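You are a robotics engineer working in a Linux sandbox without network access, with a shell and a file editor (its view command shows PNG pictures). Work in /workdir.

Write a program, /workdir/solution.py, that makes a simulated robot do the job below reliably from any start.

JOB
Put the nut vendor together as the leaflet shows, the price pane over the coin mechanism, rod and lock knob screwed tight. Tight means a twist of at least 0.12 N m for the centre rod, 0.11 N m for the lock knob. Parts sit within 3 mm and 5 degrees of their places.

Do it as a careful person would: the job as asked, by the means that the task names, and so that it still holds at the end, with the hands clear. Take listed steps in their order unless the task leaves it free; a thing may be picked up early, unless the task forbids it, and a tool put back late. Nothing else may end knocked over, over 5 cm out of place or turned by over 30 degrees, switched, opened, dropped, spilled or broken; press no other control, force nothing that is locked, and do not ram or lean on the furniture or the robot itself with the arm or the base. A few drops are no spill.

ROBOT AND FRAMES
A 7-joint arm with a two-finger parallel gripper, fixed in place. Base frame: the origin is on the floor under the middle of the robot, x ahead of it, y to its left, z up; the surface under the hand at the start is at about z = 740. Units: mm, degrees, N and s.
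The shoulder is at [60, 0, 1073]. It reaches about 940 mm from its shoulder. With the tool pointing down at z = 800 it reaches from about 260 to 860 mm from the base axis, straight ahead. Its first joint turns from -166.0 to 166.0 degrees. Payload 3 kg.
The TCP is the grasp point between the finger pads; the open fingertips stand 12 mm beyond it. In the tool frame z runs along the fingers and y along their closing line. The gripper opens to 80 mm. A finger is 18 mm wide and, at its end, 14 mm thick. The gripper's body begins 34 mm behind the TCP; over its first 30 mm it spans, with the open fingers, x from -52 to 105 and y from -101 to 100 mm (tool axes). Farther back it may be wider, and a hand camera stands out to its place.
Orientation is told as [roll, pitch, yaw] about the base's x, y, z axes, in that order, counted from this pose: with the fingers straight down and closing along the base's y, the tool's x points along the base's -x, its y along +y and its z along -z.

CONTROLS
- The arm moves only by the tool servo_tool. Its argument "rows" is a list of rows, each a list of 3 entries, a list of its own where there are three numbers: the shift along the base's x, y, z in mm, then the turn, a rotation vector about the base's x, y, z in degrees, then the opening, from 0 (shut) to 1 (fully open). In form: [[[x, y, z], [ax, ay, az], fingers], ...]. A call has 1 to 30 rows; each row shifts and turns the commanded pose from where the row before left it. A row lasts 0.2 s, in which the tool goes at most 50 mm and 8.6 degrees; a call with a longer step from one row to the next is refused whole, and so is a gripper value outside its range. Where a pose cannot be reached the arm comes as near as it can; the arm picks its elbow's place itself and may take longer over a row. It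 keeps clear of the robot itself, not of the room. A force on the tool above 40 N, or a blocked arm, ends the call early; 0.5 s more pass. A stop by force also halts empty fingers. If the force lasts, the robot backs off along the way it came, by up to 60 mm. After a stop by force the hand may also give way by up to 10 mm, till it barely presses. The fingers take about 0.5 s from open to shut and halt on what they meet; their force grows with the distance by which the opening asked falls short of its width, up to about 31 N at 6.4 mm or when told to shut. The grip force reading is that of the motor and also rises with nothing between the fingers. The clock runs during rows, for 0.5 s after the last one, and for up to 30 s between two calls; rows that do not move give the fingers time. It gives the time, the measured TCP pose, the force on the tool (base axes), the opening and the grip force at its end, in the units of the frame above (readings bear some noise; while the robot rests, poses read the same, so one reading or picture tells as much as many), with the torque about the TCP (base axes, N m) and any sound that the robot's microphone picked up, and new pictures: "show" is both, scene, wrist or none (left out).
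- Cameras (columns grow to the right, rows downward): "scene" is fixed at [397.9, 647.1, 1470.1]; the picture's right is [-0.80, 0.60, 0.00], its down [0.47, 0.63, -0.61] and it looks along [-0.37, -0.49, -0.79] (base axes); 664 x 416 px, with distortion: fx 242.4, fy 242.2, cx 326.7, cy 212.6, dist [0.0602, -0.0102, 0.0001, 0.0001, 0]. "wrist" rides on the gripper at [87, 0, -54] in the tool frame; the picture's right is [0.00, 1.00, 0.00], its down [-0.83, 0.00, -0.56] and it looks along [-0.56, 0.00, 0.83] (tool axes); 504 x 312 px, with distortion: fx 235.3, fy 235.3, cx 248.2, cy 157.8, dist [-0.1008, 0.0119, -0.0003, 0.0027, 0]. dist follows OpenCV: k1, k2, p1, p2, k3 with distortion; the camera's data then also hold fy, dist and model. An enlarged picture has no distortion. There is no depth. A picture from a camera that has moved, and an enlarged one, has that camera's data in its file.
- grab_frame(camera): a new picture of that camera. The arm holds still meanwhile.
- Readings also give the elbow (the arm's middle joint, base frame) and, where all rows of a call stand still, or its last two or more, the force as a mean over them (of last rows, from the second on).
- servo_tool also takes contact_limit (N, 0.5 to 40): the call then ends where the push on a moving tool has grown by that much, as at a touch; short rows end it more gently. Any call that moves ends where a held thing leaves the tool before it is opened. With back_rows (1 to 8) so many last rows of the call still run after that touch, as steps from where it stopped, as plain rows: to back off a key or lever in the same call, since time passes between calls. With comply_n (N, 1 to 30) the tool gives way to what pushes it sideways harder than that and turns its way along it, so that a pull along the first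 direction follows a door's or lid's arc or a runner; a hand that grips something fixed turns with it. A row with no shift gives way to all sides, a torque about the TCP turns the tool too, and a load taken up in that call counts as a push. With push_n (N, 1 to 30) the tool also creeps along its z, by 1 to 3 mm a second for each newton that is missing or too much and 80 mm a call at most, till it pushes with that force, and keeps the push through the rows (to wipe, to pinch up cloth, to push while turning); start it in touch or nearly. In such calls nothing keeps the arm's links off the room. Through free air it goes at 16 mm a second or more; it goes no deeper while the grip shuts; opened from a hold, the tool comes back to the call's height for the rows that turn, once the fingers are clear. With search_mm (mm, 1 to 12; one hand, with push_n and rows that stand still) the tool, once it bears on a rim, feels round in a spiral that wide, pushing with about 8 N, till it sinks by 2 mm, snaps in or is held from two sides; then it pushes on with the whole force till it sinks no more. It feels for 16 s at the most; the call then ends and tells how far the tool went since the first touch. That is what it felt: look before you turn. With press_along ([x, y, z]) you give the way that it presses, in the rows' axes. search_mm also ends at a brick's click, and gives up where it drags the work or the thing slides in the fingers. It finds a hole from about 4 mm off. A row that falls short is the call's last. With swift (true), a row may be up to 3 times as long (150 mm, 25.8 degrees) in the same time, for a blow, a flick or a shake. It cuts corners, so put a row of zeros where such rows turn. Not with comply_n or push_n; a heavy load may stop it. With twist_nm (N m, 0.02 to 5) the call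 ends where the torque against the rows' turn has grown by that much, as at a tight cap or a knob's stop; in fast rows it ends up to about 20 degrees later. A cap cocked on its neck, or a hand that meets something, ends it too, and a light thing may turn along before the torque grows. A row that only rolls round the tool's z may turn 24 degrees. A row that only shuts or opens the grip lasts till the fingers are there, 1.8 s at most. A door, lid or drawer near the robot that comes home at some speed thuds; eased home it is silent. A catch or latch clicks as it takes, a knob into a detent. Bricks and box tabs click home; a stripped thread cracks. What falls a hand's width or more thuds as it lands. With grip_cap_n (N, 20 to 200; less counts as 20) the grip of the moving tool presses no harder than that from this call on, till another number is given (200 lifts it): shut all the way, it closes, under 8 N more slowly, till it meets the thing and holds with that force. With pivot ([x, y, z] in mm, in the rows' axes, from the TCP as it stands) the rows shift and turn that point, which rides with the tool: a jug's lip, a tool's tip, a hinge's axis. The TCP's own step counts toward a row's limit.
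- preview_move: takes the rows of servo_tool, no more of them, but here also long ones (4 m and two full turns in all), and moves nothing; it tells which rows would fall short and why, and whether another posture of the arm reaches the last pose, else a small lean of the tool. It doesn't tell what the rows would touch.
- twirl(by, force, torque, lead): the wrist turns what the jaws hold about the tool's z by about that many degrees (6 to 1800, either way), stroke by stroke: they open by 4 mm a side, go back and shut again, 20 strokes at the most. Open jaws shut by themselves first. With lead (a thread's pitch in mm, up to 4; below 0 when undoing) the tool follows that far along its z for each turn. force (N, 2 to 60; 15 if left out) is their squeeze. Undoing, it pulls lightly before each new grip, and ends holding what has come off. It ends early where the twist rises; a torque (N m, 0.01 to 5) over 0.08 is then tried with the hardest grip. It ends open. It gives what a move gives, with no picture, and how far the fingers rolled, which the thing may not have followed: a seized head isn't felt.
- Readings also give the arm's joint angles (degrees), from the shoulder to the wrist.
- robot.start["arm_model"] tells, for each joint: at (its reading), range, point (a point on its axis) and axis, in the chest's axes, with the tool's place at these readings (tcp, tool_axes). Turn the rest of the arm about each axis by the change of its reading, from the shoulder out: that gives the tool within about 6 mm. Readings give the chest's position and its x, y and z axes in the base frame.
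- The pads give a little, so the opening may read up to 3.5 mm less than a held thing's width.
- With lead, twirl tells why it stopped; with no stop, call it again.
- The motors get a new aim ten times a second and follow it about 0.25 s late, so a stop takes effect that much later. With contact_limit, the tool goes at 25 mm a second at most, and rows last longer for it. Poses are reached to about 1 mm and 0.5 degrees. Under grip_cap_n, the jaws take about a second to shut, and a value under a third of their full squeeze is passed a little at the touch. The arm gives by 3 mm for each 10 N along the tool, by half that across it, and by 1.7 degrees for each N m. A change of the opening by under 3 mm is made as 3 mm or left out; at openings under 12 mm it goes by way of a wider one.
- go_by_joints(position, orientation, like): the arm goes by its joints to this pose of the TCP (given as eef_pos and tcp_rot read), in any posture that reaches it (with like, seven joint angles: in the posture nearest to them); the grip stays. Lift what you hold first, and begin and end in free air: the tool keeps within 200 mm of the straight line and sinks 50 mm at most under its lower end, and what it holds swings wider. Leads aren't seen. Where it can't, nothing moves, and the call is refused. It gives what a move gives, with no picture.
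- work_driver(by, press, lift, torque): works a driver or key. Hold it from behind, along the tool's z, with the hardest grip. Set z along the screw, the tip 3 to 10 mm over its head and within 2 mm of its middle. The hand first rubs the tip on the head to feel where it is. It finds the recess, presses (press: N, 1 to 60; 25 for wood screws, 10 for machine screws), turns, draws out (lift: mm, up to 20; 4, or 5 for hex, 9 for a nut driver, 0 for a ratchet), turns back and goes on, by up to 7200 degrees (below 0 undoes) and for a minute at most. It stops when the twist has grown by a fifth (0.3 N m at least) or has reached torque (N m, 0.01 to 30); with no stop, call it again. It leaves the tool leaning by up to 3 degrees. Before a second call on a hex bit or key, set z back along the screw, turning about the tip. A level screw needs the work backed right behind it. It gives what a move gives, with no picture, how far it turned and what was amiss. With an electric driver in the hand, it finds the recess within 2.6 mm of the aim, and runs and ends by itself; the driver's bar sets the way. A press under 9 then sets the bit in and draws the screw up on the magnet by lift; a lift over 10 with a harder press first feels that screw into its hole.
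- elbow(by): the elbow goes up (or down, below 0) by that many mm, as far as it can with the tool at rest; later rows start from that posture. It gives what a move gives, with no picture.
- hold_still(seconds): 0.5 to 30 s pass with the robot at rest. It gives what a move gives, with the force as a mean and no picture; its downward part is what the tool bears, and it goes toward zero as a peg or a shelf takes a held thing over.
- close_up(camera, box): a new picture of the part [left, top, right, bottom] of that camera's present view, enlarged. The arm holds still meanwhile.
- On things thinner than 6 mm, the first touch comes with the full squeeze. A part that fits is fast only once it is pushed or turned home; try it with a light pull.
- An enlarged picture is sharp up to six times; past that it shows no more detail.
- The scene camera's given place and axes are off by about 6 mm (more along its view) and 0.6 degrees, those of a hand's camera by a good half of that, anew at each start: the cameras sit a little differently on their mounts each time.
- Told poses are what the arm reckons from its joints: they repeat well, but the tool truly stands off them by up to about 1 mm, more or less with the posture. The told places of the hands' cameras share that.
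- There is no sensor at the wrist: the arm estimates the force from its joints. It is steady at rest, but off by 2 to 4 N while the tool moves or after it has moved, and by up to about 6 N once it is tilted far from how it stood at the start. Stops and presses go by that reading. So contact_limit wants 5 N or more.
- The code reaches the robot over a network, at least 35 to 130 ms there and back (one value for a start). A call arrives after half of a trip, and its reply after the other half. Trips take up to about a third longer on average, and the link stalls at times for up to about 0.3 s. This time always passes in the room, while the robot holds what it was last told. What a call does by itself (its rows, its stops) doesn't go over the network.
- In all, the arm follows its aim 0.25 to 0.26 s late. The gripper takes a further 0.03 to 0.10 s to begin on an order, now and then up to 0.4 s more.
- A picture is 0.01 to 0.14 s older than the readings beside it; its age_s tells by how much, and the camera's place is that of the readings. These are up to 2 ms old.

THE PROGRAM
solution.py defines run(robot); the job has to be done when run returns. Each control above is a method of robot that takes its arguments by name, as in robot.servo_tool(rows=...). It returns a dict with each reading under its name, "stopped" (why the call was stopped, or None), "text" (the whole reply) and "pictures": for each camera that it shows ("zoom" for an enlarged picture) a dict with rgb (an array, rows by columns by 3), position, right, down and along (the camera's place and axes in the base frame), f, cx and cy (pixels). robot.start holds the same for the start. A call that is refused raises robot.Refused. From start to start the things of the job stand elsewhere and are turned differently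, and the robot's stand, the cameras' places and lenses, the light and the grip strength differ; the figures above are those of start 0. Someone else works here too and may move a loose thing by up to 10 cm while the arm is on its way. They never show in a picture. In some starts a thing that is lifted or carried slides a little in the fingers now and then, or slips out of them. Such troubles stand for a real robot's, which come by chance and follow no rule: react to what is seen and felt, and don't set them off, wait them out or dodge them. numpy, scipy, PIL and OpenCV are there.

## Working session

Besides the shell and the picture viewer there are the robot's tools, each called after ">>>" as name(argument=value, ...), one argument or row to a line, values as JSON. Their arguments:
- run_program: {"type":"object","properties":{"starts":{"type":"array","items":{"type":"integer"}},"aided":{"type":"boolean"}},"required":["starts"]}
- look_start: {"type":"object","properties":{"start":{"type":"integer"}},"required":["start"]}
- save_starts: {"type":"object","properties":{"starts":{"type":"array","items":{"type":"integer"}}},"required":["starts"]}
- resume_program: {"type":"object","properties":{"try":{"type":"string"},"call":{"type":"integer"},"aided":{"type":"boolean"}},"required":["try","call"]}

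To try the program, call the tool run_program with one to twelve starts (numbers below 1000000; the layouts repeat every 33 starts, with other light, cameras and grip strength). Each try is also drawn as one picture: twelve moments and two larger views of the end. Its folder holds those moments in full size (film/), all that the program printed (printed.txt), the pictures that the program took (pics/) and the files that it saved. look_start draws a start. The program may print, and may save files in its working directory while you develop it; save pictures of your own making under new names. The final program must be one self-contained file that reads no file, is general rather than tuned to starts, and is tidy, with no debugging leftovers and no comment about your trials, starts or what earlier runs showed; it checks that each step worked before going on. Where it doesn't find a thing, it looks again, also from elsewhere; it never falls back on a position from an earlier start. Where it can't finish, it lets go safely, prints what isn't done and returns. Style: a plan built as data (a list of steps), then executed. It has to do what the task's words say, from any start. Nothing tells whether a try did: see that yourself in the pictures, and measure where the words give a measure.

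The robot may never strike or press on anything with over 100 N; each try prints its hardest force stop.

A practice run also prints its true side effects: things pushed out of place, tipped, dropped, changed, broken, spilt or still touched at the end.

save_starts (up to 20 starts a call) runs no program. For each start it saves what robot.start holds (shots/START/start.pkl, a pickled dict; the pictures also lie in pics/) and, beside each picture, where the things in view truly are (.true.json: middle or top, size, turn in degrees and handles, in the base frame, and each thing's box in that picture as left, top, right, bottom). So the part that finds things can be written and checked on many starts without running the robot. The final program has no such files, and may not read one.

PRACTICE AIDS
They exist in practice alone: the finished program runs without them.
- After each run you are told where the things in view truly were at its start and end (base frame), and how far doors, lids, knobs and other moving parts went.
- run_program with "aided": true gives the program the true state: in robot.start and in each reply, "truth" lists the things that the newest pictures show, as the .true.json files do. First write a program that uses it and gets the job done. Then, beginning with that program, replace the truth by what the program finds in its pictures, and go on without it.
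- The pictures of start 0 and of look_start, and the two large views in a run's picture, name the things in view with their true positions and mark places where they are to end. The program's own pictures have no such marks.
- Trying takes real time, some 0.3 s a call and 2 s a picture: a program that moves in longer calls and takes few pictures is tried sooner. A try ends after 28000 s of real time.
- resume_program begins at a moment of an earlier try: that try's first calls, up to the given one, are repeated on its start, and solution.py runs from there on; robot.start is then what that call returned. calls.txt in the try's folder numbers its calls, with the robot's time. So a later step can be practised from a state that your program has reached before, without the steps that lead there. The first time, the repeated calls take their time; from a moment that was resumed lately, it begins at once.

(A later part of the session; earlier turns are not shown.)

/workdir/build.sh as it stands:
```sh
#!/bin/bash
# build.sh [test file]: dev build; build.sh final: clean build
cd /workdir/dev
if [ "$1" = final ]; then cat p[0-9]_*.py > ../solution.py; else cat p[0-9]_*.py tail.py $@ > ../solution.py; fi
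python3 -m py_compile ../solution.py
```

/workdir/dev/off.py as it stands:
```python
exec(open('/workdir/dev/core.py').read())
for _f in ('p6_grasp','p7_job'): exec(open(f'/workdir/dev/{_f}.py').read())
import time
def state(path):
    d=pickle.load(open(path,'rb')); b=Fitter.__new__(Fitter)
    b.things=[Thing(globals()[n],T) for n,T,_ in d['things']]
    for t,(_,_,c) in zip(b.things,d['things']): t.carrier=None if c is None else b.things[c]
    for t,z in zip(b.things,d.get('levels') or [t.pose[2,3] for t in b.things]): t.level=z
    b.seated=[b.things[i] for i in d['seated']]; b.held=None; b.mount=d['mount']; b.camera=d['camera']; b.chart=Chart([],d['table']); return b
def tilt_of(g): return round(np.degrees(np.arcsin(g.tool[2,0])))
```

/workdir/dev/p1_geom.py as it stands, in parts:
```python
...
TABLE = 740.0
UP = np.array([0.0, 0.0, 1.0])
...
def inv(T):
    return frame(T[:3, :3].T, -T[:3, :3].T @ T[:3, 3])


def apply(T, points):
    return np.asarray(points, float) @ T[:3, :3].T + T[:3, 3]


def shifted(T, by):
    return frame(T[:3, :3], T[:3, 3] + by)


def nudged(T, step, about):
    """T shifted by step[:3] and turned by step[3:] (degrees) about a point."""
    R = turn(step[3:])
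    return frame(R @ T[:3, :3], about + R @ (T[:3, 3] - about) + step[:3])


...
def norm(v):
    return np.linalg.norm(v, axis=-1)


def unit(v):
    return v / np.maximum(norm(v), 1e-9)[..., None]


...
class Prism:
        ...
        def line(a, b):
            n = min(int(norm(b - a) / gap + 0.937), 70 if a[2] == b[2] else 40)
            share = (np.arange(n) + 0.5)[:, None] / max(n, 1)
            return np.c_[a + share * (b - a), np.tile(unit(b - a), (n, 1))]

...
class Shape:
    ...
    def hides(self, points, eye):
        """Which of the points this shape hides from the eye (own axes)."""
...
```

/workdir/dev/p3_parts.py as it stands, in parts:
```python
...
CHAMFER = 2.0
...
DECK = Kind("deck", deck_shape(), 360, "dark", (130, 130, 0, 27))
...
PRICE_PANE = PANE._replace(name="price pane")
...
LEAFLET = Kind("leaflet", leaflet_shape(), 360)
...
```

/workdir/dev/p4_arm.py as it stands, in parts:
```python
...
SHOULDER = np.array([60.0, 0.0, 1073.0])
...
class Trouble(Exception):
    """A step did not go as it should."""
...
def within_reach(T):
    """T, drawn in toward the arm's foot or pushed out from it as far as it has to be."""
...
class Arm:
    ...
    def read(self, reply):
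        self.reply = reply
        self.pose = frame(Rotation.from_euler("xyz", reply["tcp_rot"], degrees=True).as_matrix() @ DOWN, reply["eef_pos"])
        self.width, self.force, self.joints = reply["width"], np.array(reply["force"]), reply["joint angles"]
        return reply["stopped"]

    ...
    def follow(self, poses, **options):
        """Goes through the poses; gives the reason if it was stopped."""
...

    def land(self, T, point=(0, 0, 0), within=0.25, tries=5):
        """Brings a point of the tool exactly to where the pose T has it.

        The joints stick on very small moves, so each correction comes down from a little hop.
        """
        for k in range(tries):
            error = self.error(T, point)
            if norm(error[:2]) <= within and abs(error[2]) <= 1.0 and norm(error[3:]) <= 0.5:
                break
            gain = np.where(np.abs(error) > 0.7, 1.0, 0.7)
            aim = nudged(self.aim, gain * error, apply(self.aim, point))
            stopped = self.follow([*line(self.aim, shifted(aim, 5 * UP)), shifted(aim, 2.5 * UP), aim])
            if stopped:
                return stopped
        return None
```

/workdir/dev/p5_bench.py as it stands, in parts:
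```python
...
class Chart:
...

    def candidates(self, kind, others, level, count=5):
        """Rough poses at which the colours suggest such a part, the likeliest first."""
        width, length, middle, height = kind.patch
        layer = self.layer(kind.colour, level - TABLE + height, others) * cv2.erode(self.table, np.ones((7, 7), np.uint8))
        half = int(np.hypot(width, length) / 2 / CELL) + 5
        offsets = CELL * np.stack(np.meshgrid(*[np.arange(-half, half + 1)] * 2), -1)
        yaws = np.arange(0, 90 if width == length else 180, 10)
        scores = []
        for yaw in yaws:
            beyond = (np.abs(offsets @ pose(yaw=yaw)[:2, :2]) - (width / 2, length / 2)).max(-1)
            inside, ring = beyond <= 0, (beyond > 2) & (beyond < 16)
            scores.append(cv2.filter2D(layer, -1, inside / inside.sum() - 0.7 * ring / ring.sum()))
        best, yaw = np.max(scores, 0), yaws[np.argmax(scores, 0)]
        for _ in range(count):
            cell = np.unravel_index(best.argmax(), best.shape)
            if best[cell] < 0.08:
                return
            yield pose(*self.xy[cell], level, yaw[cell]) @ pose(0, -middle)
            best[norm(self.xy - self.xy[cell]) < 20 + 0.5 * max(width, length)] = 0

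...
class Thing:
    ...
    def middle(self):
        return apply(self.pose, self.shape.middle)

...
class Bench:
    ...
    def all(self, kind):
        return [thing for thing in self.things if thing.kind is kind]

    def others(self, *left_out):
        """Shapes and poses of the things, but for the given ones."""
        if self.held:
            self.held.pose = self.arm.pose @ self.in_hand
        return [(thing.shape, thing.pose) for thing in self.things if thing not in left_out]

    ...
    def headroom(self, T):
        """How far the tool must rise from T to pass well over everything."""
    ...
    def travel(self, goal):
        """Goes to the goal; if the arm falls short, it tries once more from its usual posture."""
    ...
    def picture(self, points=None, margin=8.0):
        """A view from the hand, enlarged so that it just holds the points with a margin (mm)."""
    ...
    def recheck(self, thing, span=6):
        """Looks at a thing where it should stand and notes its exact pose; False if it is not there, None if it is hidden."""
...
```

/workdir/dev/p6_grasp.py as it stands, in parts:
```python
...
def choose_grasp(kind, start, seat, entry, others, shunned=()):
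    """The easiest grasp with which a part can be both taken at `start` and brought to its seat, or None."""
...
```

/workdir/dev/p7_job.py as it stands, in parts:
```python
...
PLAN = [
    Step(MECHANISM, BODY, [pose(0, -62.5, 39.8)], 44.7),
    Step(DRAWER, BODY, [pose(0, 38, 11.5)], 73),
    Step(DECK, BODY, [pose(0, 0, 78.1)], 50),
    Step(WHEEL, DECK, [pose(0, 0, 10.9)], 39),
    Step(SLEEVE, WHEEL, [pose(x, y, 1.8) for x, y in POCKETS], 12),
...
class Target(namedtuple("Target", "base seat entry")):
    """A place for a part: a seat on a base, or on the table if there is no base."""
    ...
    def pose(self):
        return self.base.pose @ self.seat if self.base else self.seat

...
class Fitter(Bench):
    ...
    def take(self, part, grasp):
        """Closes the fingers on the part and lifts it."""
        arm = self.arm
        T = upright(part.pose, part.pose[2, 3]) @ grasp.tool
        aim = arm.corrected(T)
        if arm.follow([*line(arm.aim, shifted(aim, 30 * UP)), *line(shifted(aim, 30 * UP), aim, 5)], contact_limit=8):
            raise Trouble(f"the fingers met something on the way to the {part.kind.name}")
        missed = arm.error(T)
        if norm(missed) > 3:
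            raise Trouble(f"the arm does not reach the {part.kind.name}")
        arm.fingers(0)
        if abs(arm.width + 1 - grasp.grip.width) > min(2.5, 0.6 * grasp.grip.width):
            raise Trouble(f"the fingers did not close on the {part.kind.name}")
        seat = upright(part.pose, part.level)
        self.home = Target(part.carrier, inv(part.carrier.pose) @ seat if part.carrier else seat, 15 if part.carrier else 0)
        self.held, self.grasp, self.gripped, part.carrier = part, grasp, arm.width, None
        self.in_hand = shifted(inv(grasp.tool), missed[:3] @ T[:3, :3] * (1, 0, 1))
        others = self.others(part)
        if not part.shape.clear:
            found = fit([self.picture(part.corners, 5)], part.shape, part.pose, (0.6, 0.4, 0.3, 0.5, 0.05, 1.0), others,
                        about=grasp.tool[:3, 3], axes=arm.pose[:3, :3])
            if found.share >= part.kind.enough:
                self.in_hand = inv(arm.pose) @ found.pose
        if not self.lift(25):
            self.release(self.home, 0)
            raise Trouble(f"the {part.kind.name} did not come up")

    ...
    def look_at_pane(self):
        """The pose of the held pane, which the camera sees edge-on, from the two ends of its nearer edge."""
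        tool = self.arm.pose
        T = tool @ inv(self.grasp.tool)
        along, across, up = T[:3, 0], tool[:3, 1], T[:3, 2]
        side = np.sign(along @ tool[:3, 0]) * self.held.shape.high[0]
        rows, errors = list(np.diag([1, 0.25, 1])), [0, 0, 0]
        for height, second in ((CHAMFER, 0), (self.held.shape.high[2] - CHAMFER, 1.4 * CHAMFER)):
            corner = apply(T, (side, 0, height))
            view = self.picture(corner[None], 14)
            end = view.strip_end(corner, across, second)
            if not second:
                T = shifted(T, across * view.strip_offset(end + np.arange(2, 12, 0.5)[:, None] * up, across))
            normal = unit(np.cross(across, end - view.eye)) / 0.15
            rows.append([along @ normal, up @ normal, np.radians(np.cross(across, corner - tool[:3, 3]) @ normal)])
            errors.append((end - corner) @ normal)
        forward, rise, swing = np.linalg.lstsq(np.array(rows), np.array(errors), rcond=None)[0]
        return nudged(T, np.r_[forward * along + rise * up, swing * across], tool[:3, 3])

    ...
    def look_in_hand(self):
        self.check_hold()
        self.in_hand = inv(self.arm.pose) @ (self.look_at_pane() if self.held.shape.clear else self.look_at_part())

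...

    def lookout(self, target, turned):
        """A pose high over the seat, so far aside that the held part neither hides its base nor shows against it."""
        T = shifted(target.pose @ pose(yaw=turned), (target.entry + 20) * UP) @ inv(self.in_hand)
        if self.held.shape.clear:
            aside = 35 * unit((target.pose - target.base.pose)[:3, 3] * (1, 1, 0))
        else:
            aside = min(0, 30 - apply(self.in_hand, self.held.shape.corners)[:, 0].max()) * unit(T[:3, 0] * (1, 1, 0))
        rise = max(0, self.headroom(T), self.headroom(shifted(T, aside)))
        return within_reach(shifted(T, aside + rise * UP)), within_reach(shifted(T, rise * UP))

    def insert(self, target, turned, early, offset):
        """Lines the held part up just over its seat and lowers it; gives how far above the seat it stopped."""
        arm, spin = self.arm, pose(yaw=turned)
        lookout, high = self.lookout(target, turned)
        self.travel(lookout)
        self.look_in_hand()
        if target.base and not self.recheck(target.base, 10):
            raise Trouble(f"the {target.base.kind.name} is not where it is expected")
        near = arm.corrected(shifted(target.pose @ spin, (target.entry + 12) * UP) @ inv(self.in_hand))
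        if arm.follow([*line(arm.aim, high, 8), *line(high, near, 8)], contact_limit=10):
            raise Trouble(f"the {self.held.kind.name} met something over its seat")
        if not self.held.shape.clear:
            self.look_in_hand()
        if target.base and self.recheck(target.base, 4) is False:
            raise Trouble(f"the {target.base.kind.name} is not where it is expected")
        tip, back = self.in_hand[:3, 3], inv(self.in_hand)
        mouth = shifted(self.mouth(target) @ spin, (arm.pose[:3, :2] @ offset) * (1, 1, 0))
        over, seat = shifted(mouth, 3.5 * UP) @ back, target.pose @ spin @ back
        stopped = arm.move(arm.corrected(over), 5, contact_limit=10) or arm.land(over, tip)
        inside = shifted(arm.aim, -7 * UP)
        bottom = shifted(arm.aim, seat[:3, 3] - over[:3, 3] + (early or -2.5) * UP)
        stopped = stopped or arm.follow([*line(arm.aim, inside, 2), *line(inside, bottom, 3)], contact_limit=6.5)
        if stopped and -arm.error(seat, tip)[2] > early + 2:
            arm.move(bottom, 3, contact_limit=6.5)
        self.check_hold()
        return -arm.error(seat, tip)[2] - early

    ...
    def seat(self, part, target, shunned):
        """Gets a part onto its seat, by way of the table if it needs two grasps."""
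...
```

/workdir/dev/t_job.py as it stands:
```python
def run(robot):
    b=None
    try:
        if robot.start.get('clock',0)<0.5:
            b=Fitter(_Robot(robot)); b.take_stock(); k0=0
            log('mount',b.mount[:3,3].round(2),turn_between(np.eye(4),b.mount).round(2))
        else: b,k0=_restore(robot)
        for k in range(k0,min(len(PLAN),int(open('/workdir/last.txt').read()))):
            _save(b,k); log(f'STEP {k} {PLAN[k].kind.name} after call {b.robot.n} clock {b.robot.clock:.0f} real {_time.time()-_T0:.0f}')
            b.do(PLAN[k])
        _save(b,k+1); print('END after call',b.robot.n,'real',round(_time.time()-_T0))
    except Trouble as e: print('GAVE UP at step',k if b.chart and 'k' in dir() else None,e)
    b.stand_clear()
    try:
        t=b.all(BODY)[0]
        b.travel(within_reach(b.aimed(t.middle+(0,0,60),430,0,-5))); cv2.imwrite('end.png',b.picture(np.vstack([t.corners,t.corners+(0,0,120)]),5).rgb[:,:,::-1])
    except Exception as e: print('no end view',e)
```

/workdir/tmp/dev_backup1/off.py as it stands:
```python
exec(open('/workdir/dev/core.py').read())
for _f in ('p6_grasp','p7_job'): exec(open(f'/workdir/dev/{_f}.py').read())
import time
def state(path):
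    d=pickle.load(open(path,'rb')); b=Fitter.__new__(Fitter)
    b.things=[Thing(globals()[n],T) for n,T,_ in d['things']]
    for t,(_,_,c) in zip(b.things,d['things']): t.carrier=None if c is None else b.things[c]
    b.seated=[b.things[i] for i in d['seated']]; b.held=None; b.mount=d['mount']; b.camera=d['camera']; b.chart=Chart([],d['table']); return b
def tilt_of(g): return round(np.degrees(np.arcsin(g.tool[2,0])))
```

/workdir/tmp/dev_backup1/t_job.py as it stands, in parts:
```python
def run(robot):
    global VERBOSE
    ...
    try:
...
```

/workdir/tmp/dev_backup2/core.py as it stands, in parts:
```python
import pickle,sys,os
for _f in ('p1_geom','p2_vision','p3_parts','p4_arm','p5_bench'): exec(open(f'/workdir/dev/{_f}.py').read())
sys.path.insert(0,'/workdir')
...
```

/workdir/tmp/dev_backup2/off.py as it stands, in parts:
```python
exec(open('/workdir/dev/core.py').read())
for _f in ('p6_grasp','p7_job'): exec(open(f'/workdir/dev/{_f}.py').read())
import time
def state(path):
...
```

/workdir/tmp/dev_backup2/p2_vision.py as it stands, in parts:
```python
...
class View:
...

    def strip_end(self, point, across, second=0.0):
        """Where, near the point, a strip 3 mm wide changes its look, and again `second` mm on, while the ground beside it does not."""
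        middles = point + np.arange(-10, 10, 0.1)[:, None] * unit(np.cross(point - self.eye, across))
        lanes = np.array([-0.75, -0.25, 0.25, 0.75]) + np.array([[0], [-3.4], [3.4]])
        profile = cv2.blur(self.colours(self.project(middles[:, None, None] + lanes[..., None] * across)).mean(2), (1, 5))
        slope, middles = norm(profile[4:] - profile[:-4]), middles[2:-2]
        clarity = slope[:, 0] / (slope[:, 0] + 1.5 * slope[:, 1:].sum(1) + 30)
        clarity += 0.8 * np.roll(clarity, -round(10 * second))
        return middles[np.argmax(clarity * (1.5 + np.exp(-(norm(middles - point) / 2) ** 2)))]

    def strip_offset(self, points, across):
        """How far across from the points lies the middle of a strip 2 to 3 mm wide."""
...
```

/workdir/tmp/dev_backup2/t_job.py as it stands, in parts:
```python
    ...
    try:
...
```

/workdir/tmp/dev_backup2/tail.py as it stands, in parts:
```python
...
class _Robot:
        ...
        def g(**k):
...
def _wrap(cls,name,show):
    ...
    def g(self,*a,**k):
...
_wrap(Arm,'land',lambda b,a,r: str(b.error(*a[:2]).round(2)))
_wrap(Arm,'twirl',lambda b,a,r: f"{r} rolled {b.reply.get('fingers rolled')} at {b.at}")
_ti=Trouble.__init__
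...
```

```bash
cd /workdir && cat > tmp/ed.py <<'EOF'
def sub(f,a,b):
    f='/workdir/dev/'+dict(g='p1_geom',v='p2_vision',parts='p3_parts',arm='p4_arm',bench='p5_bench',grasp='p6_grasp',job='p7_job').get(f,f)+'.py'
    s=open(f).read(); assert s.count(a)==1,(f,s.count(a),a); open(f,'w').write(s.replace(a,b))
def swap(f,start,end,new):
    f='/workdir/dev/'+dict(g='p1_geom',v='p2_vision',parts='p3_parts',arm='p4_arm',bench='p5_bench',grasp='p6_grasp',job='p7_job').get(f,f)+'.py'
    s=open(f).read(); assert s.count(start)==1,(f,start); a=s.index(start); b=s.index(end,a+1) if end else len(s); open(f,'w').write(s[:a]+new+s[b:])
EOF
python3 - <<'EOF'
exec(open('/workdir/tmp/ed.py').read())
swap('arm','    def land(',None,'''    def land(self, T, point=(0, 0, 0)):
        """Brings a point of the tool exactly to where the pose T has it.

        The joints stick on very small moves, so each correction comes down from a little hop.
        """
        for k in range(12):
            error = self.error(T, point)
            if norm(error[:2]) <= 0.25 + 0.025 * k and abs(error[2]) <= 1.0 and norm(error[3:]) <= 0.5 + 0.02 * k:
                break
            aim = nudged(self.aim, max(0.35, 0.9 - 0.25 * k) * error, apply(self.aim, point))
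            stopped = self.follow([*line(self.aim, shifted(aim, 5 * UP)), shifted(aim, 2.5 * UP), aim])
            if stopped:
                return stopped
        return None
''')
sub('bench','def candidates(self, kind, others, level, count=5):','def candidates(self, kind, others, level, count=7):')
sub('bench','''        for _ in range(count):
''','''        best[norm(self.xy - SHOULDER[:2]) > 930] = 0
        for shape, T in others:
            if shape is LEAFLET.shape:
                best[(np.abs((self.xy - T[:2, 3]) @ T[:2, :2] - shape.middle[:2]) < (shape.high - shape.middle)[:2] + 25).all(-1)] = 0
        for _ in range(count):
''')
sub('job','''        if arm.follow([*line(arm.aim, shifted(aim, 30 * UP)), *line(shifted(aim, 30 * UP), aim, 5)], contact_limit=8):
            raise Trouble(f"the fingers met something on the way to the {part.kind.name}")
        missed = arm.error(T)
        if norm(missed) > 3:
            raise Trouble(f"the arm does not reach the {part.kind.name}")
''','''        arm.follow([*line(arm.aim, shifted(aim, 30 * UP)), *line(shifted(aim, 30 * UP), aim, 5)], contact_limit=8)
        missed = arm.error(T)
        if norm(missed) > 3:
            raise Trouble(f"the fingers do not get down to the {part.kind.name}")
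''')
sub('v','def strip_end(self, point, across, second=0.0):','def strip_end(self, point, across, reach, second):')
sub('v','np.arange(-10, 10, 0.1)[:, None] * unit','np.arange(-reach, reach, 0.1)[:, None] * unit')
sub('v','"""Where, near the point, a strip','"""Where, within reach of the point, a strip')
sub('job','''        for height, second in ((CHAMFER, 0), (self.held.shape.high[2] - CHAMFER, 1.4 * CHAMFER)):
            corner = apply(T, (side, 0, height))
            view = self.picture(corner[None], 14)
            end = view.strip_end(corner, across, second)
            if not second:
                T = shifted(T, across * view.strip_offset(end + np.arange(2, 12, 0.5)[:, None] * up, across))
''','''        lean = 0.0
        for height, reach, second in ((CHAMFER, 18, 0), (self.held.shape.high[2] - CHAMFER, 10, 1.4 * CHAMFER)):
            corner = apply(T, (side, 0, height))
            view = self.picture(corner[None], reach + 4)
            end = view.strip_end(corner, across, reach, second)
            if not second:
                lean = view.strip_offset(end + np.arange(2, 12, 0.5)[:, None] * up, across)
''')
sub('job',"np.r_[forward * along + rise * up, swing * across]","np.r_[forward * along + rise * up + lean * across, swing * across]")
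swap('job','    def lookout(','        if target.base and not self.recheck(target.base, 10)','''    def plain_behind(self, T):
        """Whether the held part's nearer edge would show against the bare table, with the tool at T."""
        eye, corners = (T @ self.camera)[:3, 3], self.held.shape.corners
        ends = apply(T @ self.in_hand, corners[apply(self.in_hand, corners)[:, 0] > 0])
        rays = (ends[:, None] + 0.06 * norm(ends - eye)[:, None, None] * np.vstack([np.eye(3), -np.eye(3)])).reshape(-1, 3) - eye
        ground = eye + rays * (TABLE + 1 - eye[2]) / np.minimum(rays[:, 2:], -1)
        hidden = any(shape.hides(apply(inv(place), ground), apply(inv(place), eye)).any() for shape, place in self.others(self.held))
        return not hidden and all(map(self.chart.on_table, ground))

    def lookouts(self, T, target):
        """Poses beside and above T from which the held part neither hides its base nor shows against it."""
        if self.held.shape.clear:
            outward = target.pose[:3, 1] * (-1 if target.seat[:3, 3] @ target.seat[:3, 1] < 0 else 1)
            asides = [distance * outward for distance in (45, 60, 75, 95, 120, -100, -125, 150)]
        else:
            asides = [min(0, 30 - apply(self.in_hand, self.held.shape.corners)[:, 0].max()) * unit(T[:3, 0] * (1, 1, 0))]
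        rise = max(0, self.headroom(T))
        poses = [within_reach(shifted(T, aside + max(rise, self.headroom(shifted(T, aside))) * UP)) for aside in asides]
        return sorted(poses, key=lambda place: not self.plain_behind(place))[:4]

    def insert(self, target, turned, early, offset):
        """Lines the held part up just over its seat and lowers it; gives how far above the seat it stopped."""
        arm, spin = self.arm, pose(yaw=turned)
        above = shifted(target.pose @ spin, (target.entry + 20) * UP) @ inv(self.in_hand)
        ends = []
        for lookout in self.lookouts(above, target):
            self.travel(lookout)
            self.look_in_hand()
            ends.append(apply(self.in_hand, self.held.shape.corners))
            if any(np.abs(ends[-1] - earlier).max() < 1.5 for earlier in ends[:-1]):
                break
        high = within_reach(shifted(above, (arm.aim[2, 3] - above[2, 3]) * UP))
''')
s=open('/workdir/dev/tail.py').read()
s=s.replace("_wrap(Arm,'twirl'","_wrap(Fitter,'plain_behind',lambda b,a,r: None)\n_wrap(Arm,'twirl'")
open('/workdir/dev/tail.py','w').write(s)
EOF
cat > tmp/a.py <<'EOF'
exec(open('/workdir/dev/off.py').read())
for run in ('035_start2','035_start5','035_start12','030_start0'):
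    b=state(f'runs/{run}/state8.pkl'); part=b.all(PRICE_PANE)[0]; base=b.all(DECK)[0]
    class A: opening=0; pose=np.eye(4)
    b.arm=A()
    home=Target(part.carrier,inv(part.carrier.pose)@part.pose,15); P=part.pose
    for tg in [Target(base,s,94) for s in PLAN[8].seats+PLAN[9].seats]+[home]:
        b.held=None; part.pose=P; g=choose_grasp(part.kind,part.pose,tg.pose,tg.entry,b.others(part)); b.held=part; b.in_hand=inv(g.tool)
        T=shifted(tg.pose@pose(yaw=g.turn),(tg.entry+20)*UP)@g.tool; t0=time.time()
        print([(round(norm((L-T)[:2,3])),round(L[2,3]-T[2,3]),int(b.plain_behind(L))) for L in b.lookouts(T,tg)],end=' ')
    print(round(time.time()-t0,2))
EOF
python3 tmp/a.py
```

```text
[(60, 0, 1), (75, 0, 1), (95, 0, 1), (120, 0, 1)] [(45, 0, 1), (60, 0, 1), (75, 0, 0), (95, 0, 0)] [(45, 0, 1), (60, 0, 1), (75, 0, 1), (95, 0, 1)] [(150, 0, 1), (45, 0, 0), (60, 0, 0), (75, 0, 0)] [(45, 0, 1), (60, 0, 1), (75, 0, 1), (95, 0, 1)] 0.04
[(60, 25, 1), (75, 25, 1), (95, 25, 1), (120, 25, 1)] [(45, 25, 0), (60, 25, 0), (75, 25, 0), (95, 25, 0)] [(45, 25, 1), (60, 25, 1), (75, 25, 1), (95, 25, 1)] [(45, 25, 1), (60, 25, 1), (75, 25, 1), (95, 25, 1)] [(45, 0, 1), (60, 0, 1), (75, 0, 1), (95, 0, 1)] 0.04
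[(60, 0, 1), (75, 0, 1), (95, 0, 1), (120, 0, 1)] [(45, 0, 0), (60, 0, 0), (75, 0, 0), (95, 0, 0)] [(45, 0, 1), (60, 0, 1), (75, 0, 1), (95, 0, 1)] [(45, 0, 1), (60, 0, 1), (75, 0, 1), (95, 0, 1)] [(45, 49, 1), (60, 49, 1), (75, 49, 1), (95, 49, 1)] 0.05
[(60, 0, 1), (75, 0, 1), (95, 0, 1), (120, 0, 1)] [(45, 0, 0), (60, 0, 0), (75, 0, 0), (95, 0, 0)] [(45, 0, 1), (60, 0, 1), (75, 0, 1), (95, 0, 1)] [(45, 0, 1), (60, 0, 1), (75, 0, 1), (95, 0, 1)] [(45, 0, 1), (60, 0, 1), (75, 0, 1), (95, 0, 1)] 0.04
```

```bash
cd /workdir && ./build.sh t_job.py
```

```text
(no output)
```

>>> run_program(
  starts=[2,4,3,6,7,8,9,11],
  aided=true,
)

```text
start 2: the program ran to its end; ended at 1142 s after 520 calls; force stops 0; side effects: none; picture: runs/036_start2/film.png
truly, at the start (base frame, mm): coin drawer middle [844.0, 381.0, 775.0], turned -62.0 degrees; coin mechanism middle [641.0, -45.0, 762.0], turned -2.0 degrees; hopper deck middle [501.0, 476.0, 761.0], turned -144.0 degrees; portion wheel middle [326.0, 302.0, 752.0], turned 50.0 degrees; portion sleeve middle [348.0, 465.0, 750.0], turned -132.0 degrees; portion sleeve middle [163.0, 446.0, 750.0], turned -113.0 degrees; portion sleeve middle [150.0, 560.0, 750.0], turned -8.0 degrees; chute cover middle [264.0, 409.0, 750.0], turned 56.0 degrees; corner post middle [791.0, 0.0, 800.0], turned -26.0 degrees; corner post middle [841.0, -24.0, 800.0], turned -26.0 degrees; corner post middle [812.0, 45.0, 800.0], turned -26.0 degrees; corner post middle [863.0, 21.0, 800.0], turned -26.0 degrees; clear pane middle [734.0, 184.0, 791.0], turned -43.0 degrees; clear pane middle [710.0, 157.0, 791.0], turned -43.0 degrees; clear pane middle [685.0, 131.0, 791.0], turned -43.0 degrees; price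 pane middle [660.0, 105.0, 791.0], turned -43.0 degrees
truly, at the end (base frame, mm): coin mechanism middle [521.0, 253.0, 802.0], turned -45.0 degrees; hopper deck middle [566.0, 297.0, 839.0], turned -45.0 degrees; portion wheel middle [566.0, 297.0, 841.0], turned 74.0 degrees; portion sleeve middle [541.0, 304.0, 840.0], turned -80.0 degrees; chute cover middle [552.0, 284.0, 863.0], turned -45.0 degrees; corner post middle [644.0, 297.0, 884.0], turned 45.0 degrees; corner post middle [566.0, 220.0, 884.0], turned 45.0 degrees; corner post middle [566.0, 374.0, 884.0], turned 46.0 degrees; corner post middle [489.0, 297.0, 884.0], turned -135.0 degrees; clear pane middle [528.0, 335.0, 891.0], turned 45.0 degrees; price pane middle [528.0, 259.0, 891.0], turned 135.0 degrees; vendor lid middle [566.0, 297.0, 943.0], turned -135.0 degrees; lock knob middle [566.0, 297.0, 964.0], turned 57.0 degrees; vendor body middle [560.0, 292.0, 804.0], turned -45.0 degrees
END after call 517 real 1911

start 4: the program ran to its end; ended at 1138 s after 504 calls; force stops 0; side effects: none; picture: runs/036_start4/film.png
truly, at the start (base frame, mm): coin drawer middle [642.0, -119.0, 775.0], turned -106.0 degrees; coin mechanism middle [895.0, 72.0, 762.0], turned -44.0 degrees; hopper deck middle [508.0, 328.0, 761.0], turned -43.0 degrees; portion wheel middle [386.0, 104.0, 752.0], turned -92.0 degrees; portion sleeve middle [125.0, 379.0, 750.0], turned 18.0 degrees; portion sleeve middle [324.0, 286.0, 750.0], turned -130.0 degrees; portion sleeve middle [451.0, 235.0, 750.0], turned 23.0 degrees; chute cover middle [237.0, 410.0, 750.0], turned 44.0 degrees; corner post middle [820.0, -65.0, 800.0], turned -24.0 degrees; corner post middle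 [871.0, -88.0, 800.0], turned -24.0 degrees; corner post middle [841.0, -19.0, 800.0], turned -24.0 degrees; corner post middle [892.0, -42.0, 800.0], turned -24.0 degrees; clear pane middle [743.0, 107.0, 791.0], turned -48.0 degrees; clear pane middle [716.0, 83.0, 791.0], turned -48.0 degrees; clear pane middle [689.0, 59.0, 791.0], turned -48.0 degrees; price pane middle [662.0, 35.0, 791.0], turned -48.0 degrees
truly, at the end (base frame, mm): coin mechanism middle [521.0, 111.0, 802.0], turned -45.0 degrees; hopper deck middle [565.0, 156.0, 839.0], turned -45.0 degrees; portion wheel middle [565.0, 156.0, 841.0], turned -45.0 degrees; portion sleeve middle [583.0, 174.0, 840.0], turned -53.0 degrees; portion sleeve middle [540.0, 163.0, 840.0], turned 62.0 degrees; chute cover middle [551.0, 142.0, 863.0], turned -45.0 degrees; corner post middle [565.0, 79.0, 884.0], turned -136.0 degrees; corner post middle [565.0, 233.0, 884.0], turned 45.0 degrees; corner post middle [488.0, 156.0, 884.0], turned -135.0 degrees; clear pane middle [527.0, 194.0, 891.0], turned 45.0 degrees; price pane middle [527.0, 118.0, 891.0], turned -45.0 degrees; vendor lid middle [566.0, 156.0, 943.0], turned 45.0 degrees; centre rod middle [566.0, 156.0, 911.0], turned -4.0 degrees; lock knob middle [566.0, 156.0, 964.0], turned 25.0 degrees; vendor body middle [560.0, 150.0, 804.0], turned -45.0 degrees
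TROUBLE the fingers do not get down to the clear pane
END after call 501 real 1800

start 3: the program ran to its end; ended at 1184 s after 544 calls; force stops 0; side effects: none; picture: runs/036_start3/film.png
truly, at the start (base frame, mm): coin drawer middle [550.0, 66.0, 775.0], turned 151.0 degrees; coin mechanism middle [444.0, 221.0, 762.0], turned 15.0 degrees; hopper deck middle [408.0, 525.0, 761.0], turned -39.0 degrees; portion wheel middle [343.0, 383.0, 752.0], turned -45.0 degrees; portion sleeve middle [118.0, 498.0, 750.0], turned 170.0 degrees; portion sleeve middle [383.0, 316.0, 750.0], turned 134.0 degrees; portion sleeve middle [72.0, 561.0, 750.0], turned 107.0 degrees; chute cover middle [231.0, 417.0, 750.0], turned 114.0 degrees; corner post middle [872.0, 157.0, 800.0], turned -74.0 degrees; corner post middle [887.0, 103.0, 800.0], turned -74.0 degrees; corner post middle [920.0, 171.0, 800.0], turned -74.0 degrees; corner post middle [935.0, 118.0, 800.0], turned -74.0 degrees; clear pane middle [766.0, 311.0, 791.0], turned -34.0 degrees; clear pane middle [746.0, 281.0, 791.0], turned -34.0 degrees; clear pane middle [726.0, 251.0, 791.0], turned -34.0 degrees; price pane middle [706.0, 221.0, 791.0], turned -34.0 degrees
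truly, at the end (base frame, mm): coin mechanism middle [486.0, 287.0, 802.0], turned -45.0 degrees; hopper deck middle [531.0, 333.0, 839.0], turned -45.0 degrees; portion wheel middle [531.0, 333.0, 841.0], turned -45.0 degrees; portion sleeve middle [506.0, 340.0, 840.0], turned 37.0 degrees; chute cover middle [517.0, 319.0, 863.0], turned -46.0 degrees; corner post middle [608.0, 333.0, 884.0], turned -45.0 degrees; corner post middle [531.0, 410.0, 884.0], turned -45.0 degrees; corner post middle [531.0, 256.0, 884.0], turned -45.0 degrees; corner post middle [453.0, 333.0, 884.0], turned -45.0 degrees; clear pane middle [493.0, 371.0, 891.0], turned 45.0 degrees; clear pane middle [570.0, 295.0, 891.0], turned 45.0 degrees; price pane middle [492.0, 294.0, 891.0], turned 135.0 degrees; vendor lid middle [531.0, 332.0, 943.0], turned 45.0 degrees; lock knob middle [530.0, 332.0, 964.0], turned 106.0 degrees; vendor body middle [525.0, 327.0, 804.0], turned -45.0 degrees
END after call 541 real 1880

start 6: the program ran to its end; ended at 1332 s after 704 calls; force stops 0; side effects: none; picture: runs/036_start6/film.png
truly, at the start (base frame, mm): coin drawer middle [431.0, -363.0, 775.0], turned -55.0 degrees; coin mechanism middle [319.0, -450.0, 762.0], turned -32.0 degrees; hopper deck middle [591.0, 53.0, 761.0], turned 179.0 degrees; portion wheel middle [303.0, -227.0, 752.0], turned 6.0 degrees; portion sleeve middle [437.0, 14.0, 750.0], turned -106.0 degrees; portion sleeve middle [392.0, 124.0, 750.0], turned 16.0 degrees; portion sleeve middle [404.0, 200.0, 750.0], turned 123.0 degrees; chute cover middle [278.0, 322.0, 750.0], turned 171.0 degrees; corner post middle [510.0, -493.0, 800.0], turned -92.0 degrees; corner post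 middle [508.0, -549.0, 800.0], turned -92.0 degrees; corner post middle [560.0, -495.0, 800.0], turned -92.0 degrees; corner post middle [558.0, -551.0, 800.0], turned -92.0 degrees; clear pane middle [668.0, -332.0, 791.0], turned -96.0 degrees; clear pane middle [632.0, -328.0, 791.0], turned -96.0 degrees; clear pane middle [596.0, -325.0, 791.0], turned -96.0 degrees; price pane middle [560.0, -321.0, 791.0], turned -96.0 degrees
truly, at the end (base frame, mm): coin mechanism middle [397.0, -139.0, 802.0], turned -90.0 degrees; hopper deck middle [460.0, -140.0, 840.0], turned -90.0 degrees; portion wheel middle [460.0, -140.0, 841.0], turned -89.0 degrees; portion sleeve middle [486.0, -140.0, 841.0], turned -23.0 degrees; portion sleeve middle [447.0, -118.0, 841.0], turned 38.0 degrees; chute cover middle [440.0, -140.0, 863.0], turned -91.0 degrees; corner post middle [514.0, -195.0, 884.0], turned -1.0 degrees; corner post middle [405.0, -194.0, 884.0], turned 0.0 degrees; corner post middle [515.0, -86.0, 884.0], turned -90.0 degrees; corner post middle [406.0, -85.0, 884.0], turned 0.0 degrees; clear pane middle [459.0, -194.0, 891.0], turned 0.0 degrees; clear pane middle [515.0, -140.0, 891.0], turned 89.0 degrees; price pane middle [405.0, -140.0, 891.0], turned -91.0 degrees; vendor lid middle [459.0, -140.0, 943.0], turned 180.0 degrees; centre rod middle [460.0, -140.0, 911.0], turned -64.0 degrees; lock knob middle [759.0, -654.0, 750.0], turned 131.0 degrees
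TROUBLE the coin mechanism slipped out
TROUBLE the wheel does not sit on its seat
TROUBLE the wheel does not sit on its seat
TROUBLE the arm was stopped on its way (stopped in row 6: the held thing left 
TROUBLE there is no way to grasp the lock knob
TROUBLE there is no way to grasp the lock knob
TROUBLE there is no way to grasp the lock knob
TROUBLE there is no way to grasp the lock knob
GAVE UP at step 11 there is no way to grasp the lock knob

start 7: the program ran to its end; ended at 402 s after 231 calls; force stops 0; side effects: none; picture: runs/036_start7/film.png
truly, at the start (base frame, mm): coin drawer middle [395.0, -514.0, 775.0], turned 33.0 degrees; coin mechanism middle [422.0, -696.0, 762.0], turned 180.0 degrees; hopper deck middle [570.0, -49.0, 761.0], turned -111.0 degrees; portion wheel middle [342.0, -77.0, 752.0], turned 114.0 degrees; portion sleeve middle [552.0, 246.0, 750.0], turned -35.0 degrees; portion sleeve middle [384.0, 171.0, 750.0], turned 157.0 degrees; portion sleeve middle [382.0, 58.0, 750.0], turned -112.0 degrees; chute cover middle [305.0, -264.0, 750.0], turned -163.0 degrees; corner post middle [588.0, -604.0, 800.0], turned -83.0 degrees; corner post middle [595.0, -659.0, 800.0], turned -83.0 degrees; corner post middle [638.0, -598.0, 800.0], turned -83.0 degrees; corner post middle [645.0, -653.0, 800.0], turned -83.0 degrees; clear pane middle [640.0, -449.0, 791.0], turned -78.0 degrees; clear pane middle [605.0, -456.0, 791.0], turned -78.0 degrees; clear pane middle [570.0, -463.0, 791.0], turned -78.0 degrees; price pane middle [534.0, -470.0, 791.0], turned -78.0 degrees
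truly, at the end (base frame, mm): coin mechanism middle [397.0, -240.0, 802.0], turned -90.0 degrees; hopper deck middle [460.0, -239.0, 840.0], turned -90.0 degrees; portion wheel middle [460.0, -240.0, 841.0], turned 149.0 degrees; portion sleeve middle [447.0, -218.0, 841.0], turned -92.0 degrees; portion sleeve middle [446.0, -263.0, 841.0], turned 41.0 degrees; portion sleeve middle [486.0, -241.0, 841.0], turned 108.0 degrees; chute cover middle [305.0, -264.0, 750.0], turned -163.0 degrees; corner post middle [588.0, -604.0, 800.0], turned -83.0 degrees; corner post middle [595.0, -659.0, 800.0], turned -83.0 degrees; corner post middle [638.0, -598.0, 800.0], turned -83.0 degrees; corner post middle [645.0, -653.0, 800.0], turned -83.0 degrees; clear pane middle [640.0, -449.0, 791.0], turned -78.0 degrees; clear pane middle [605.0, -456.0, 791.0], turned -78.0 degrees; clear pane middle [570.0, -463.0, 791.0], turned -78.0 degrees; price pane middle [534.0, -470.0, 791.0], turned -78.0 degrees; vendor lid middle [520.0, 125.0, 751.0], turned -90.0 degrees
TROUBLE there is no way to grasp the chute cover
TROUBLE there is no way to grasp the chute cover
TROUBLE there is no way to grasp the chute cover
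TROUBLE there is no way to grasp the chute cover
TROUBLE there is no way to grasp the chute cover
GAVE UP at step 5 there is no way to grasp the chute cover

start 8: the program ran to its end; ended at 1231 s after 575 calls; force stops 0; side effects: none; picture: runs/036_start8/film.png
truly, at the start (base frame, mm): coin drawer middle [590.0, -28.0, 775.0], turned -116.0 degrees; coin mechanism middle [616.0, -138.0, 762.0], turned -135.0 degrees; hopper deck middle [489.0, 410.0, 761.0], turned -155.0 degrees; portion wheel middle [424.0, 60.0, 752.0], turned 153.0 degrees; portion sleeve middle [401.0, 319.0, 750.0], turned -132.0 degrees; portion sleeve middle [419.0, 558.0, 750.0], turned 114.0 degrees; portion sleeve middle [369.0, 198.0, 750.0], turned 7.0 degrees; chute cover middle [310.0, 281.0, 750.0], turned 134.0 degrees; corner post middle [744.0, -86.0, 800.0], turned -27.0 degrees; corner post middle [794.0, -111.0, 800.0], turned -27.0 degrees; corner post middle [767.0, -41.0, 800.0], turned -27.0 degrees; corner post middle [817.0, -67.0, 800.0], turned -27.0 degrees; clear pane middle [799.0, 187.0, 791.0], turned -44.0 degrees; clear pane middle [774.0, 161.0, 791.0], turned -44.0 degrees; clear pane middle [748.0, 135.0, 791.0], turned -44.0 degrees; price pane middle [723.0, 109.0, 791.0], turned -44.0 degrees
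truly, at the end (base frame, mm): coin mechanism middle [486.0, 146.0, 802.0], turned -45.0 degrees; hopper deck middle [531.0, 191.0, 839.0], turned -45.0 degrees; portion wheel middle [531.0, 191.0, 841.0], turned -165.0 degrees; portion sleeve middle [506.0, 198.0, 840.0], turned 48.0 degrees; portion sleeve middle [549.0, 210.0, 840.0], turned 1.0 degrees; chute cover middle [516.0, 178.0, 863.0], turned -46.0 degrees; corner post middle [531.0, 114.0, 884.0], turned 45.0 degrees; corner post middle [531.0, 269.0, 884.0], turned 45.0 degrees; corner post middle [454.0, 191.0, 884.0], turned 45.0 degrees; clear pane middle [493.0, 230.0, 891.0], turned 45.0 degrees; price pane middle [492.0, 152.0, 891.0], turned -45.0 degrees; vendor lid middle [530.0, 192.0, 943.0], turned 45.0 degrees; centre rod middle [530.0, 191.0, 911.0], turned -6.0 degrees; lock knob middle [530.0, 191.0, 964.0], turned -123.0 degrees; vendor body middle [525.0, 186.0, 804.0], turned -45.0 degrees
TROUBLE the wheel does not sit on its seat
TROUBLE the arm was stopped on its way (stopped in row 5: the held thing left 
END after call 572 real 1945

start 9: the program ran to its end; ended at 1143 s after 524 calls; force stops 0; side effects: none; picture: runs/036_start9/film.png
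truly, at the start (base frame, mm): coin drawer middle [627.0, 26.0, 775.0], turned 21.0 degrees; coin mechanism middle [490.0, 99.0, 762.0], turned 9.0 degrees; hopper deck middle [258.0, 646.0, 761.0], turned -147.0 degrees; portion wheel middle [154.0, 524.0, 752.0], turned 116.0 degrees; portion sleeve middle [79.0, 479.0, 750.0], turned 111.0 degrees; portion sleeve middle [-9.0, 564.0, 750.0], turned -41.0 degrees; portion sleeve middle [-53.0, 680.0, 750.0], turned 164.0 degrees; chute cover middle [-46.0, 826.0, 750.0], turned -36.0 degrees; corner post middle [693.0, 357.0, 800.0], turned -58.0 degrees; corner post middle [722.0, 309.0, 800.0], turned -58.0 degrees; corner post middle [735.0, 383.0, 800.0], turned -58.0 degrees; corner post middle [765.0, 335.0, 800.0], turned -58.0 degrees; clear pane middle [568.0, 421.0, 791.0], turned -47.0 degrees; clear pane middle [541.0, 397.0, 791.0], turned -47.0 degrees; clear pane middle [515.0, 372.0, 791.0], turned -47.0 degrees; price pane middle [488.0, 348.0, 791.0], turned -47.0 degrees
truly, at the end (base frame, mm): coin mechanism middle [273.0, 430.0, 802.0], turned -45.0 degrees; hopper deck middle [318.0, 474.0, 839.0], turned -45.0 degrees; portion wheel middle [318.0, 474.0, 841.0], turned 75.0 degrees; chute cover middle [304.0, 460.0, 863.0], turned -45.0 degrees; corner post middle [319.0, 551.0, 884.0], turned -45.0 degrees; corner post middle [396.0, 473.0, 884.0], turned -45.0 degrees; corner post middle [242.0, 474.0, 884.0], turned -45.0 degrees; corner post middle [318.0, 397.0, 884.0], turned -45.0 degrees; clear pane middle [358.0, 513.0, 891.0], turned -45.0 degrees; price pane middle [280.0, 436.0, 891.0], turned -46.0 degrees; vendor lid middle [317.0, 474.0, 943.0], turned -45.0 degrees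; lock knob middle [318.0, 474.0, 964.0], turned 3.0 degrees; vendor body middle [313.0, 468.0, 804.0], turned -45.0 degrees
END after call 521 real 1845

start 11: the program ran to its end; ended at 1730 s after 1063 calls; force stops 0; side effects: none; picture: runs/036_start11/film.png
truly, at the start (base frame, mm): coin drawer middle [508.0, 110.0, 775.0], turned -90.0 degrees; coin mechanism middle [401.0, 248.0, 762.0], turned 97.0 degrees; hopper deck middle [248.0, 752.0, 761.0], turned 6.0 degrees; portion wheel middle [162.0, 479.0, 752.0], turned 124.0 degrees; portion sleeve middle [74.0, 605.0, 750.0], turned -119.0 degrees; portion sleeve middle [-122.0, 742.0, 750.0], turned 51.0 degrees; portion sleeve middle [63.0, 710.0, 750.0], turned 97.0 degrees; chute cover middle [168.0, 621.0, 750.0], turned 51.0 degrees; corner post middle [637.0, 373.0, 800.0], turned -82.0 degrees; corner post middle [644.0, 317.0, 800.0], turned -82.0 degrees; corner post middle [686.0, 380.0, 800.0], turned -82.0 degrees; corner post middle [694.0, 324.0, 800.0], turned -82.0 degrees; clear pane middle [541.0, 515.0, 791.0], turned -42.0 degrees; clear pane middle [516.0, 488.0, 791.0], turned -42.0 degrees; clear pane middle [492.0, 461.0, 791.0], turned -42.0 degrees; price pane middle [468.0, 435.0, 791.0], turned -42.0 degrees
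truly, at the end (base frame, mm): coin mechanism middle [274.0, 500.0, 802.0], turned -45.0 degrees; hopper deck middle [317.0, 544.0, 840.0], turned -45.0 degrees; portion wheel middle [318.0, 544.0, 841.0], turned 76.0 degrees; portion sleeve middle [336.0, 563.0, 841.0], turned -153.0 degrees; portion sleeve middle [324.0, 518.0, 841.0], turned -77.0 degrees; portion sleeve middle [291.0, 550.0, 841.0], turned 17.0 degrees; chute cover middle [304.0, 531.0, 863.0], turned -46.0 degrees; corner post middle [394.0, 544.0, 884.0], turned -45.0 degrees; corner post middle [317.0, 621.0, 884.0], turned -45.0 degrees; corner post middle [317.0, 467.0, 884.0], turned -45.0 degrees; corner post middle [240.0, 544.0, 884.0], turned -45.0 degrees; clear pane middle [355.0, 505.0, 891.0], turned -135.0 degrees; clear pane middle [278.0, 582.0, 891.0], turned -135.0 degrees; clear pane middle [356.0, 582.0, 891.0], turned -45.0 degrees; price pane middle [279.0, 505.0, 891.0], turned -44.0 degrees; vendor lid middle [11.0, 833.0, 751.0], turned 23.0 degrees
TROUBLE the lid does not go in
TROUBLE the lid does not go in
TROUBLE the lid does not go in
TROUBLE the lid does not go in
TROUBLE the lid does not go in
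GAVE UP at step 10 the lid does not go in
```

```bash
cd /workdir
for s in 6 8; do echo S$s; grep -B3 -A7 "TROUBLE the arm\|TROUBLE the coin" runs/036_start$s/log.txt | grep -v "stop:" | cut -c1-110; done; echo S11; sed -n '/STEP 10/,$p' runs/036_start11/log.txt | grep -v "stop:" | cut -c1-110 | head -16;  grep -c JAM runs/036*/log.txt
```

```text
S6
  #72 approach cost 9.9 at(0, -1.8, 49.3) tilt 34 tw 28>-68 st 551 early 0
    75 take MECHANISM 0.84/173 at [ 319.5 -447.2  740.6] -31.3 d [-0.07 -0.16  0.22] [-0.6  0.4  0.3]
TROUBLE the coin mechanism slipped out
    80 recheck BODY 0.99/638 at [ 459.3 -138.3  740.3] -90.1 d [0.11 0.86 0.29] [ 0.  0. -0.]
    82 recheck MECHANISM 0.87/487 at [ 318.7 -446.4  740. ] -32.7 d [-0.28  1.17 -0.04] [ 0.  0. -1.]
  #82 approach cost 14.7 at(0, -1.8, 49.3) tilt -28 tw 27>-68 st 376 early 0
    85 take MECHANISM 0.79/350 at [ 318.4 -446.2  740.1] -33.2 d [-0.47 -0.58  0.29] [-0.8  0.5 -0.2]
  #86 take width 8.4 F[ 3.2 -1.3 -0.2]
  #88 unwind [-51. -19. -13. 121.  18.  61. -56.]
    90 inhand MECHANISM 0.73/346 at [ 397.2 -159.4  844.4] -89.0 d [ 0.48 -0.52 -0.32] [ 0.1 -0.3  0.6]
--
    597 take KNOB 0.98/99 at [ 662.8 -567.8  740.4] 50.0 d [-0.1  -0.31  0.51] [ 0.  -0.1 -0.1]
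  #598 take width 27.0 F[ 2.7 -2.   0.4]
TROUBLE the arm was stopped on its way (stopped in row 6: the held thing left the tool; the commanded pose is 
    603 recheck LID 1.00/315 at [ 458.5 -138.8  932. ] -0.4 d [-0.01  0.66  0.1 ] [ 0. -0.  0.]
    605 recheck KNOB 0.09/99 at [ 663.2 -565.9  740. ] 50.0 d [ 0.7   1.78 -0.01] [-0. -0.  0.]
  #609 unwind [-42.   6.  -2.  98.   2.  74. -46.]
    611 inspect KNOB 0.15/99 at [ 306.8 -765.6  740. ] 30.0 d [-17.16   2.39   0.  ] [ 0.  0. -0.]
    612 inspect KNOB 0.36/99 at [ 276.  -786.8  740. ] 30.0 d [-12.02 -14.75  -0.02] [ 0. -0.  0.]
    614 inspect KNOB 0.33/99 at [ 747.4 -573.7  740. ] 10.0 d [-0.62 -1.67 -0.02] [0. 0. 0.]
    616 inspect KNOB 0.62/16 at [ 679.  -280.2  740. ] 20.0 d [ -8.96 -24.2   -0.01] [ 0. -0.  0.]
S8
    505 take LID 0.76/363 at [280.9 486.5 740. ] 86.2 d [0.34 0.48 0.67] [-0.1 -0.  -0.7]
  #506 take width 39.8 F[-0.9  0.4 -3.2]
TROUBLE the arm was stopped on its way (stopped in row 5: the held thing left the tool; the commanded pose is 
    511 recheck DECK 0.89/396 at [530.8 191.8 818.5] -45.1 d [0.03 0.13 0.4 ] [-0.   0.  -0.1]
    514 recheck LID 0.93/397 at [282.3 485.8 739.9] 85.1 d [ 1.9  -0.64 -0.1 ] [ 0.1 -0.1 -1.3]
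  #514 approach cost 1.5 at(0, 0, 23) tilt 0 tw 110>23 st 458 early 0
    517 take LID 0.83/362 at [282.4 486.3 740.1] 85.1 d [0.08 0.29 0.25] [ 0.   0.  -0.2]
  #518 take width 39.8 F[-1.2  0.2 -3.4]
    520 inhand LID 0.85/362 at [557.5 218.2 985.9] -45.1 d [ 0.77  0.72 -0.42] [0.2 0.  0. ]
    521 recheck DECK 0.81/153 at [531.4 192.  817.8] -45.5 d [ 0.6   0.17 -0.31] [-0.  -0.  -0.4]
S11
STEP 10 lid after call 470 clock 924 real 1217
    472 recheck LID 0.89/435 at [ 11.6 832.  740.4] 22.3 d [ 0.07 -0.11  0.43] [ 0.  0. -0.]
  #472 approach cost 10.2 at(0, 0, 23) tilt -16 tw 19>-20 st 707 early 0
    475 take LID 0.81/334 at [ 12.9 832.2 740.3] 22.4 d [ 0.7  -0.05 -0.32] [0.  0.2 0.4]
  #476 take width 39.9 F[ 0.8  1.  -4.4]
    478 inhand LID 0.80/339 at [346.8 574.1 985.4] -45.0 d [ 0.09  0.64 -0.37] [ 0.1  0.1 -0. ]
    479 recheck DECK 0.57/87 at [315.2 543.3 818. ] -44.8 d [-1.84 -1.41 -0.09] [0.  0.  0.2]
    481 inhand LID 0.78/339 at [314.3 543.6 978.2] -45.0 d [-0.26 -0.12  0.43] [-0.1  0.1 -0. ]
    482 recheck DECK 0.26/68 at [312.6 544.7 818.1] -50.0 d [-2.61  1.34  0.02] [-0.   0.  -5.2]
  #484 land [-0.15 -0.02 -0.07  0.2   0.02  0.14]
  #486 insert JAM left 27.2 off(0, 0) F[ 1.5  2.5 -2.5]
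    489 inhand LID 0.78/338 at [344.7 572.  985. ] -44.9 d [-0.35 -0.18  0.27] [ 0.2 -0.1  0.1]
    490 recheck DECK 0.59/87 at [315.  543.3 817.9] -45.1 d [-0.22 -0.07 -0.19] [ 0.  -0.  -0.3]
    492 inhand LID 0.76/340 at [315.4 543.9 978.3] -44.9 d [ 0.02  0.08 -0.44] [-0.1  0.  -0.1]
    493 recheck DECK 0.22/74 at [318.9 544.8 818.1] -49.7 d [3.84 1.57 0.  ] [ 0.   0.  -4.6]
  #497 land [ 0.04 -0.28  0.3  -0.03 -0.1   0.28]
runs/036_start11/log.txt:40
runs/036_start2/log.txt:0
runs/036_start3/log.txt:3
runs/036_start4/log.txt:0
runs/036_start6/log.txt:2
runs/036_start7/log.txt:0
runs/036_start8/log.txt:3
runs/036_start9/log.txt:0
```

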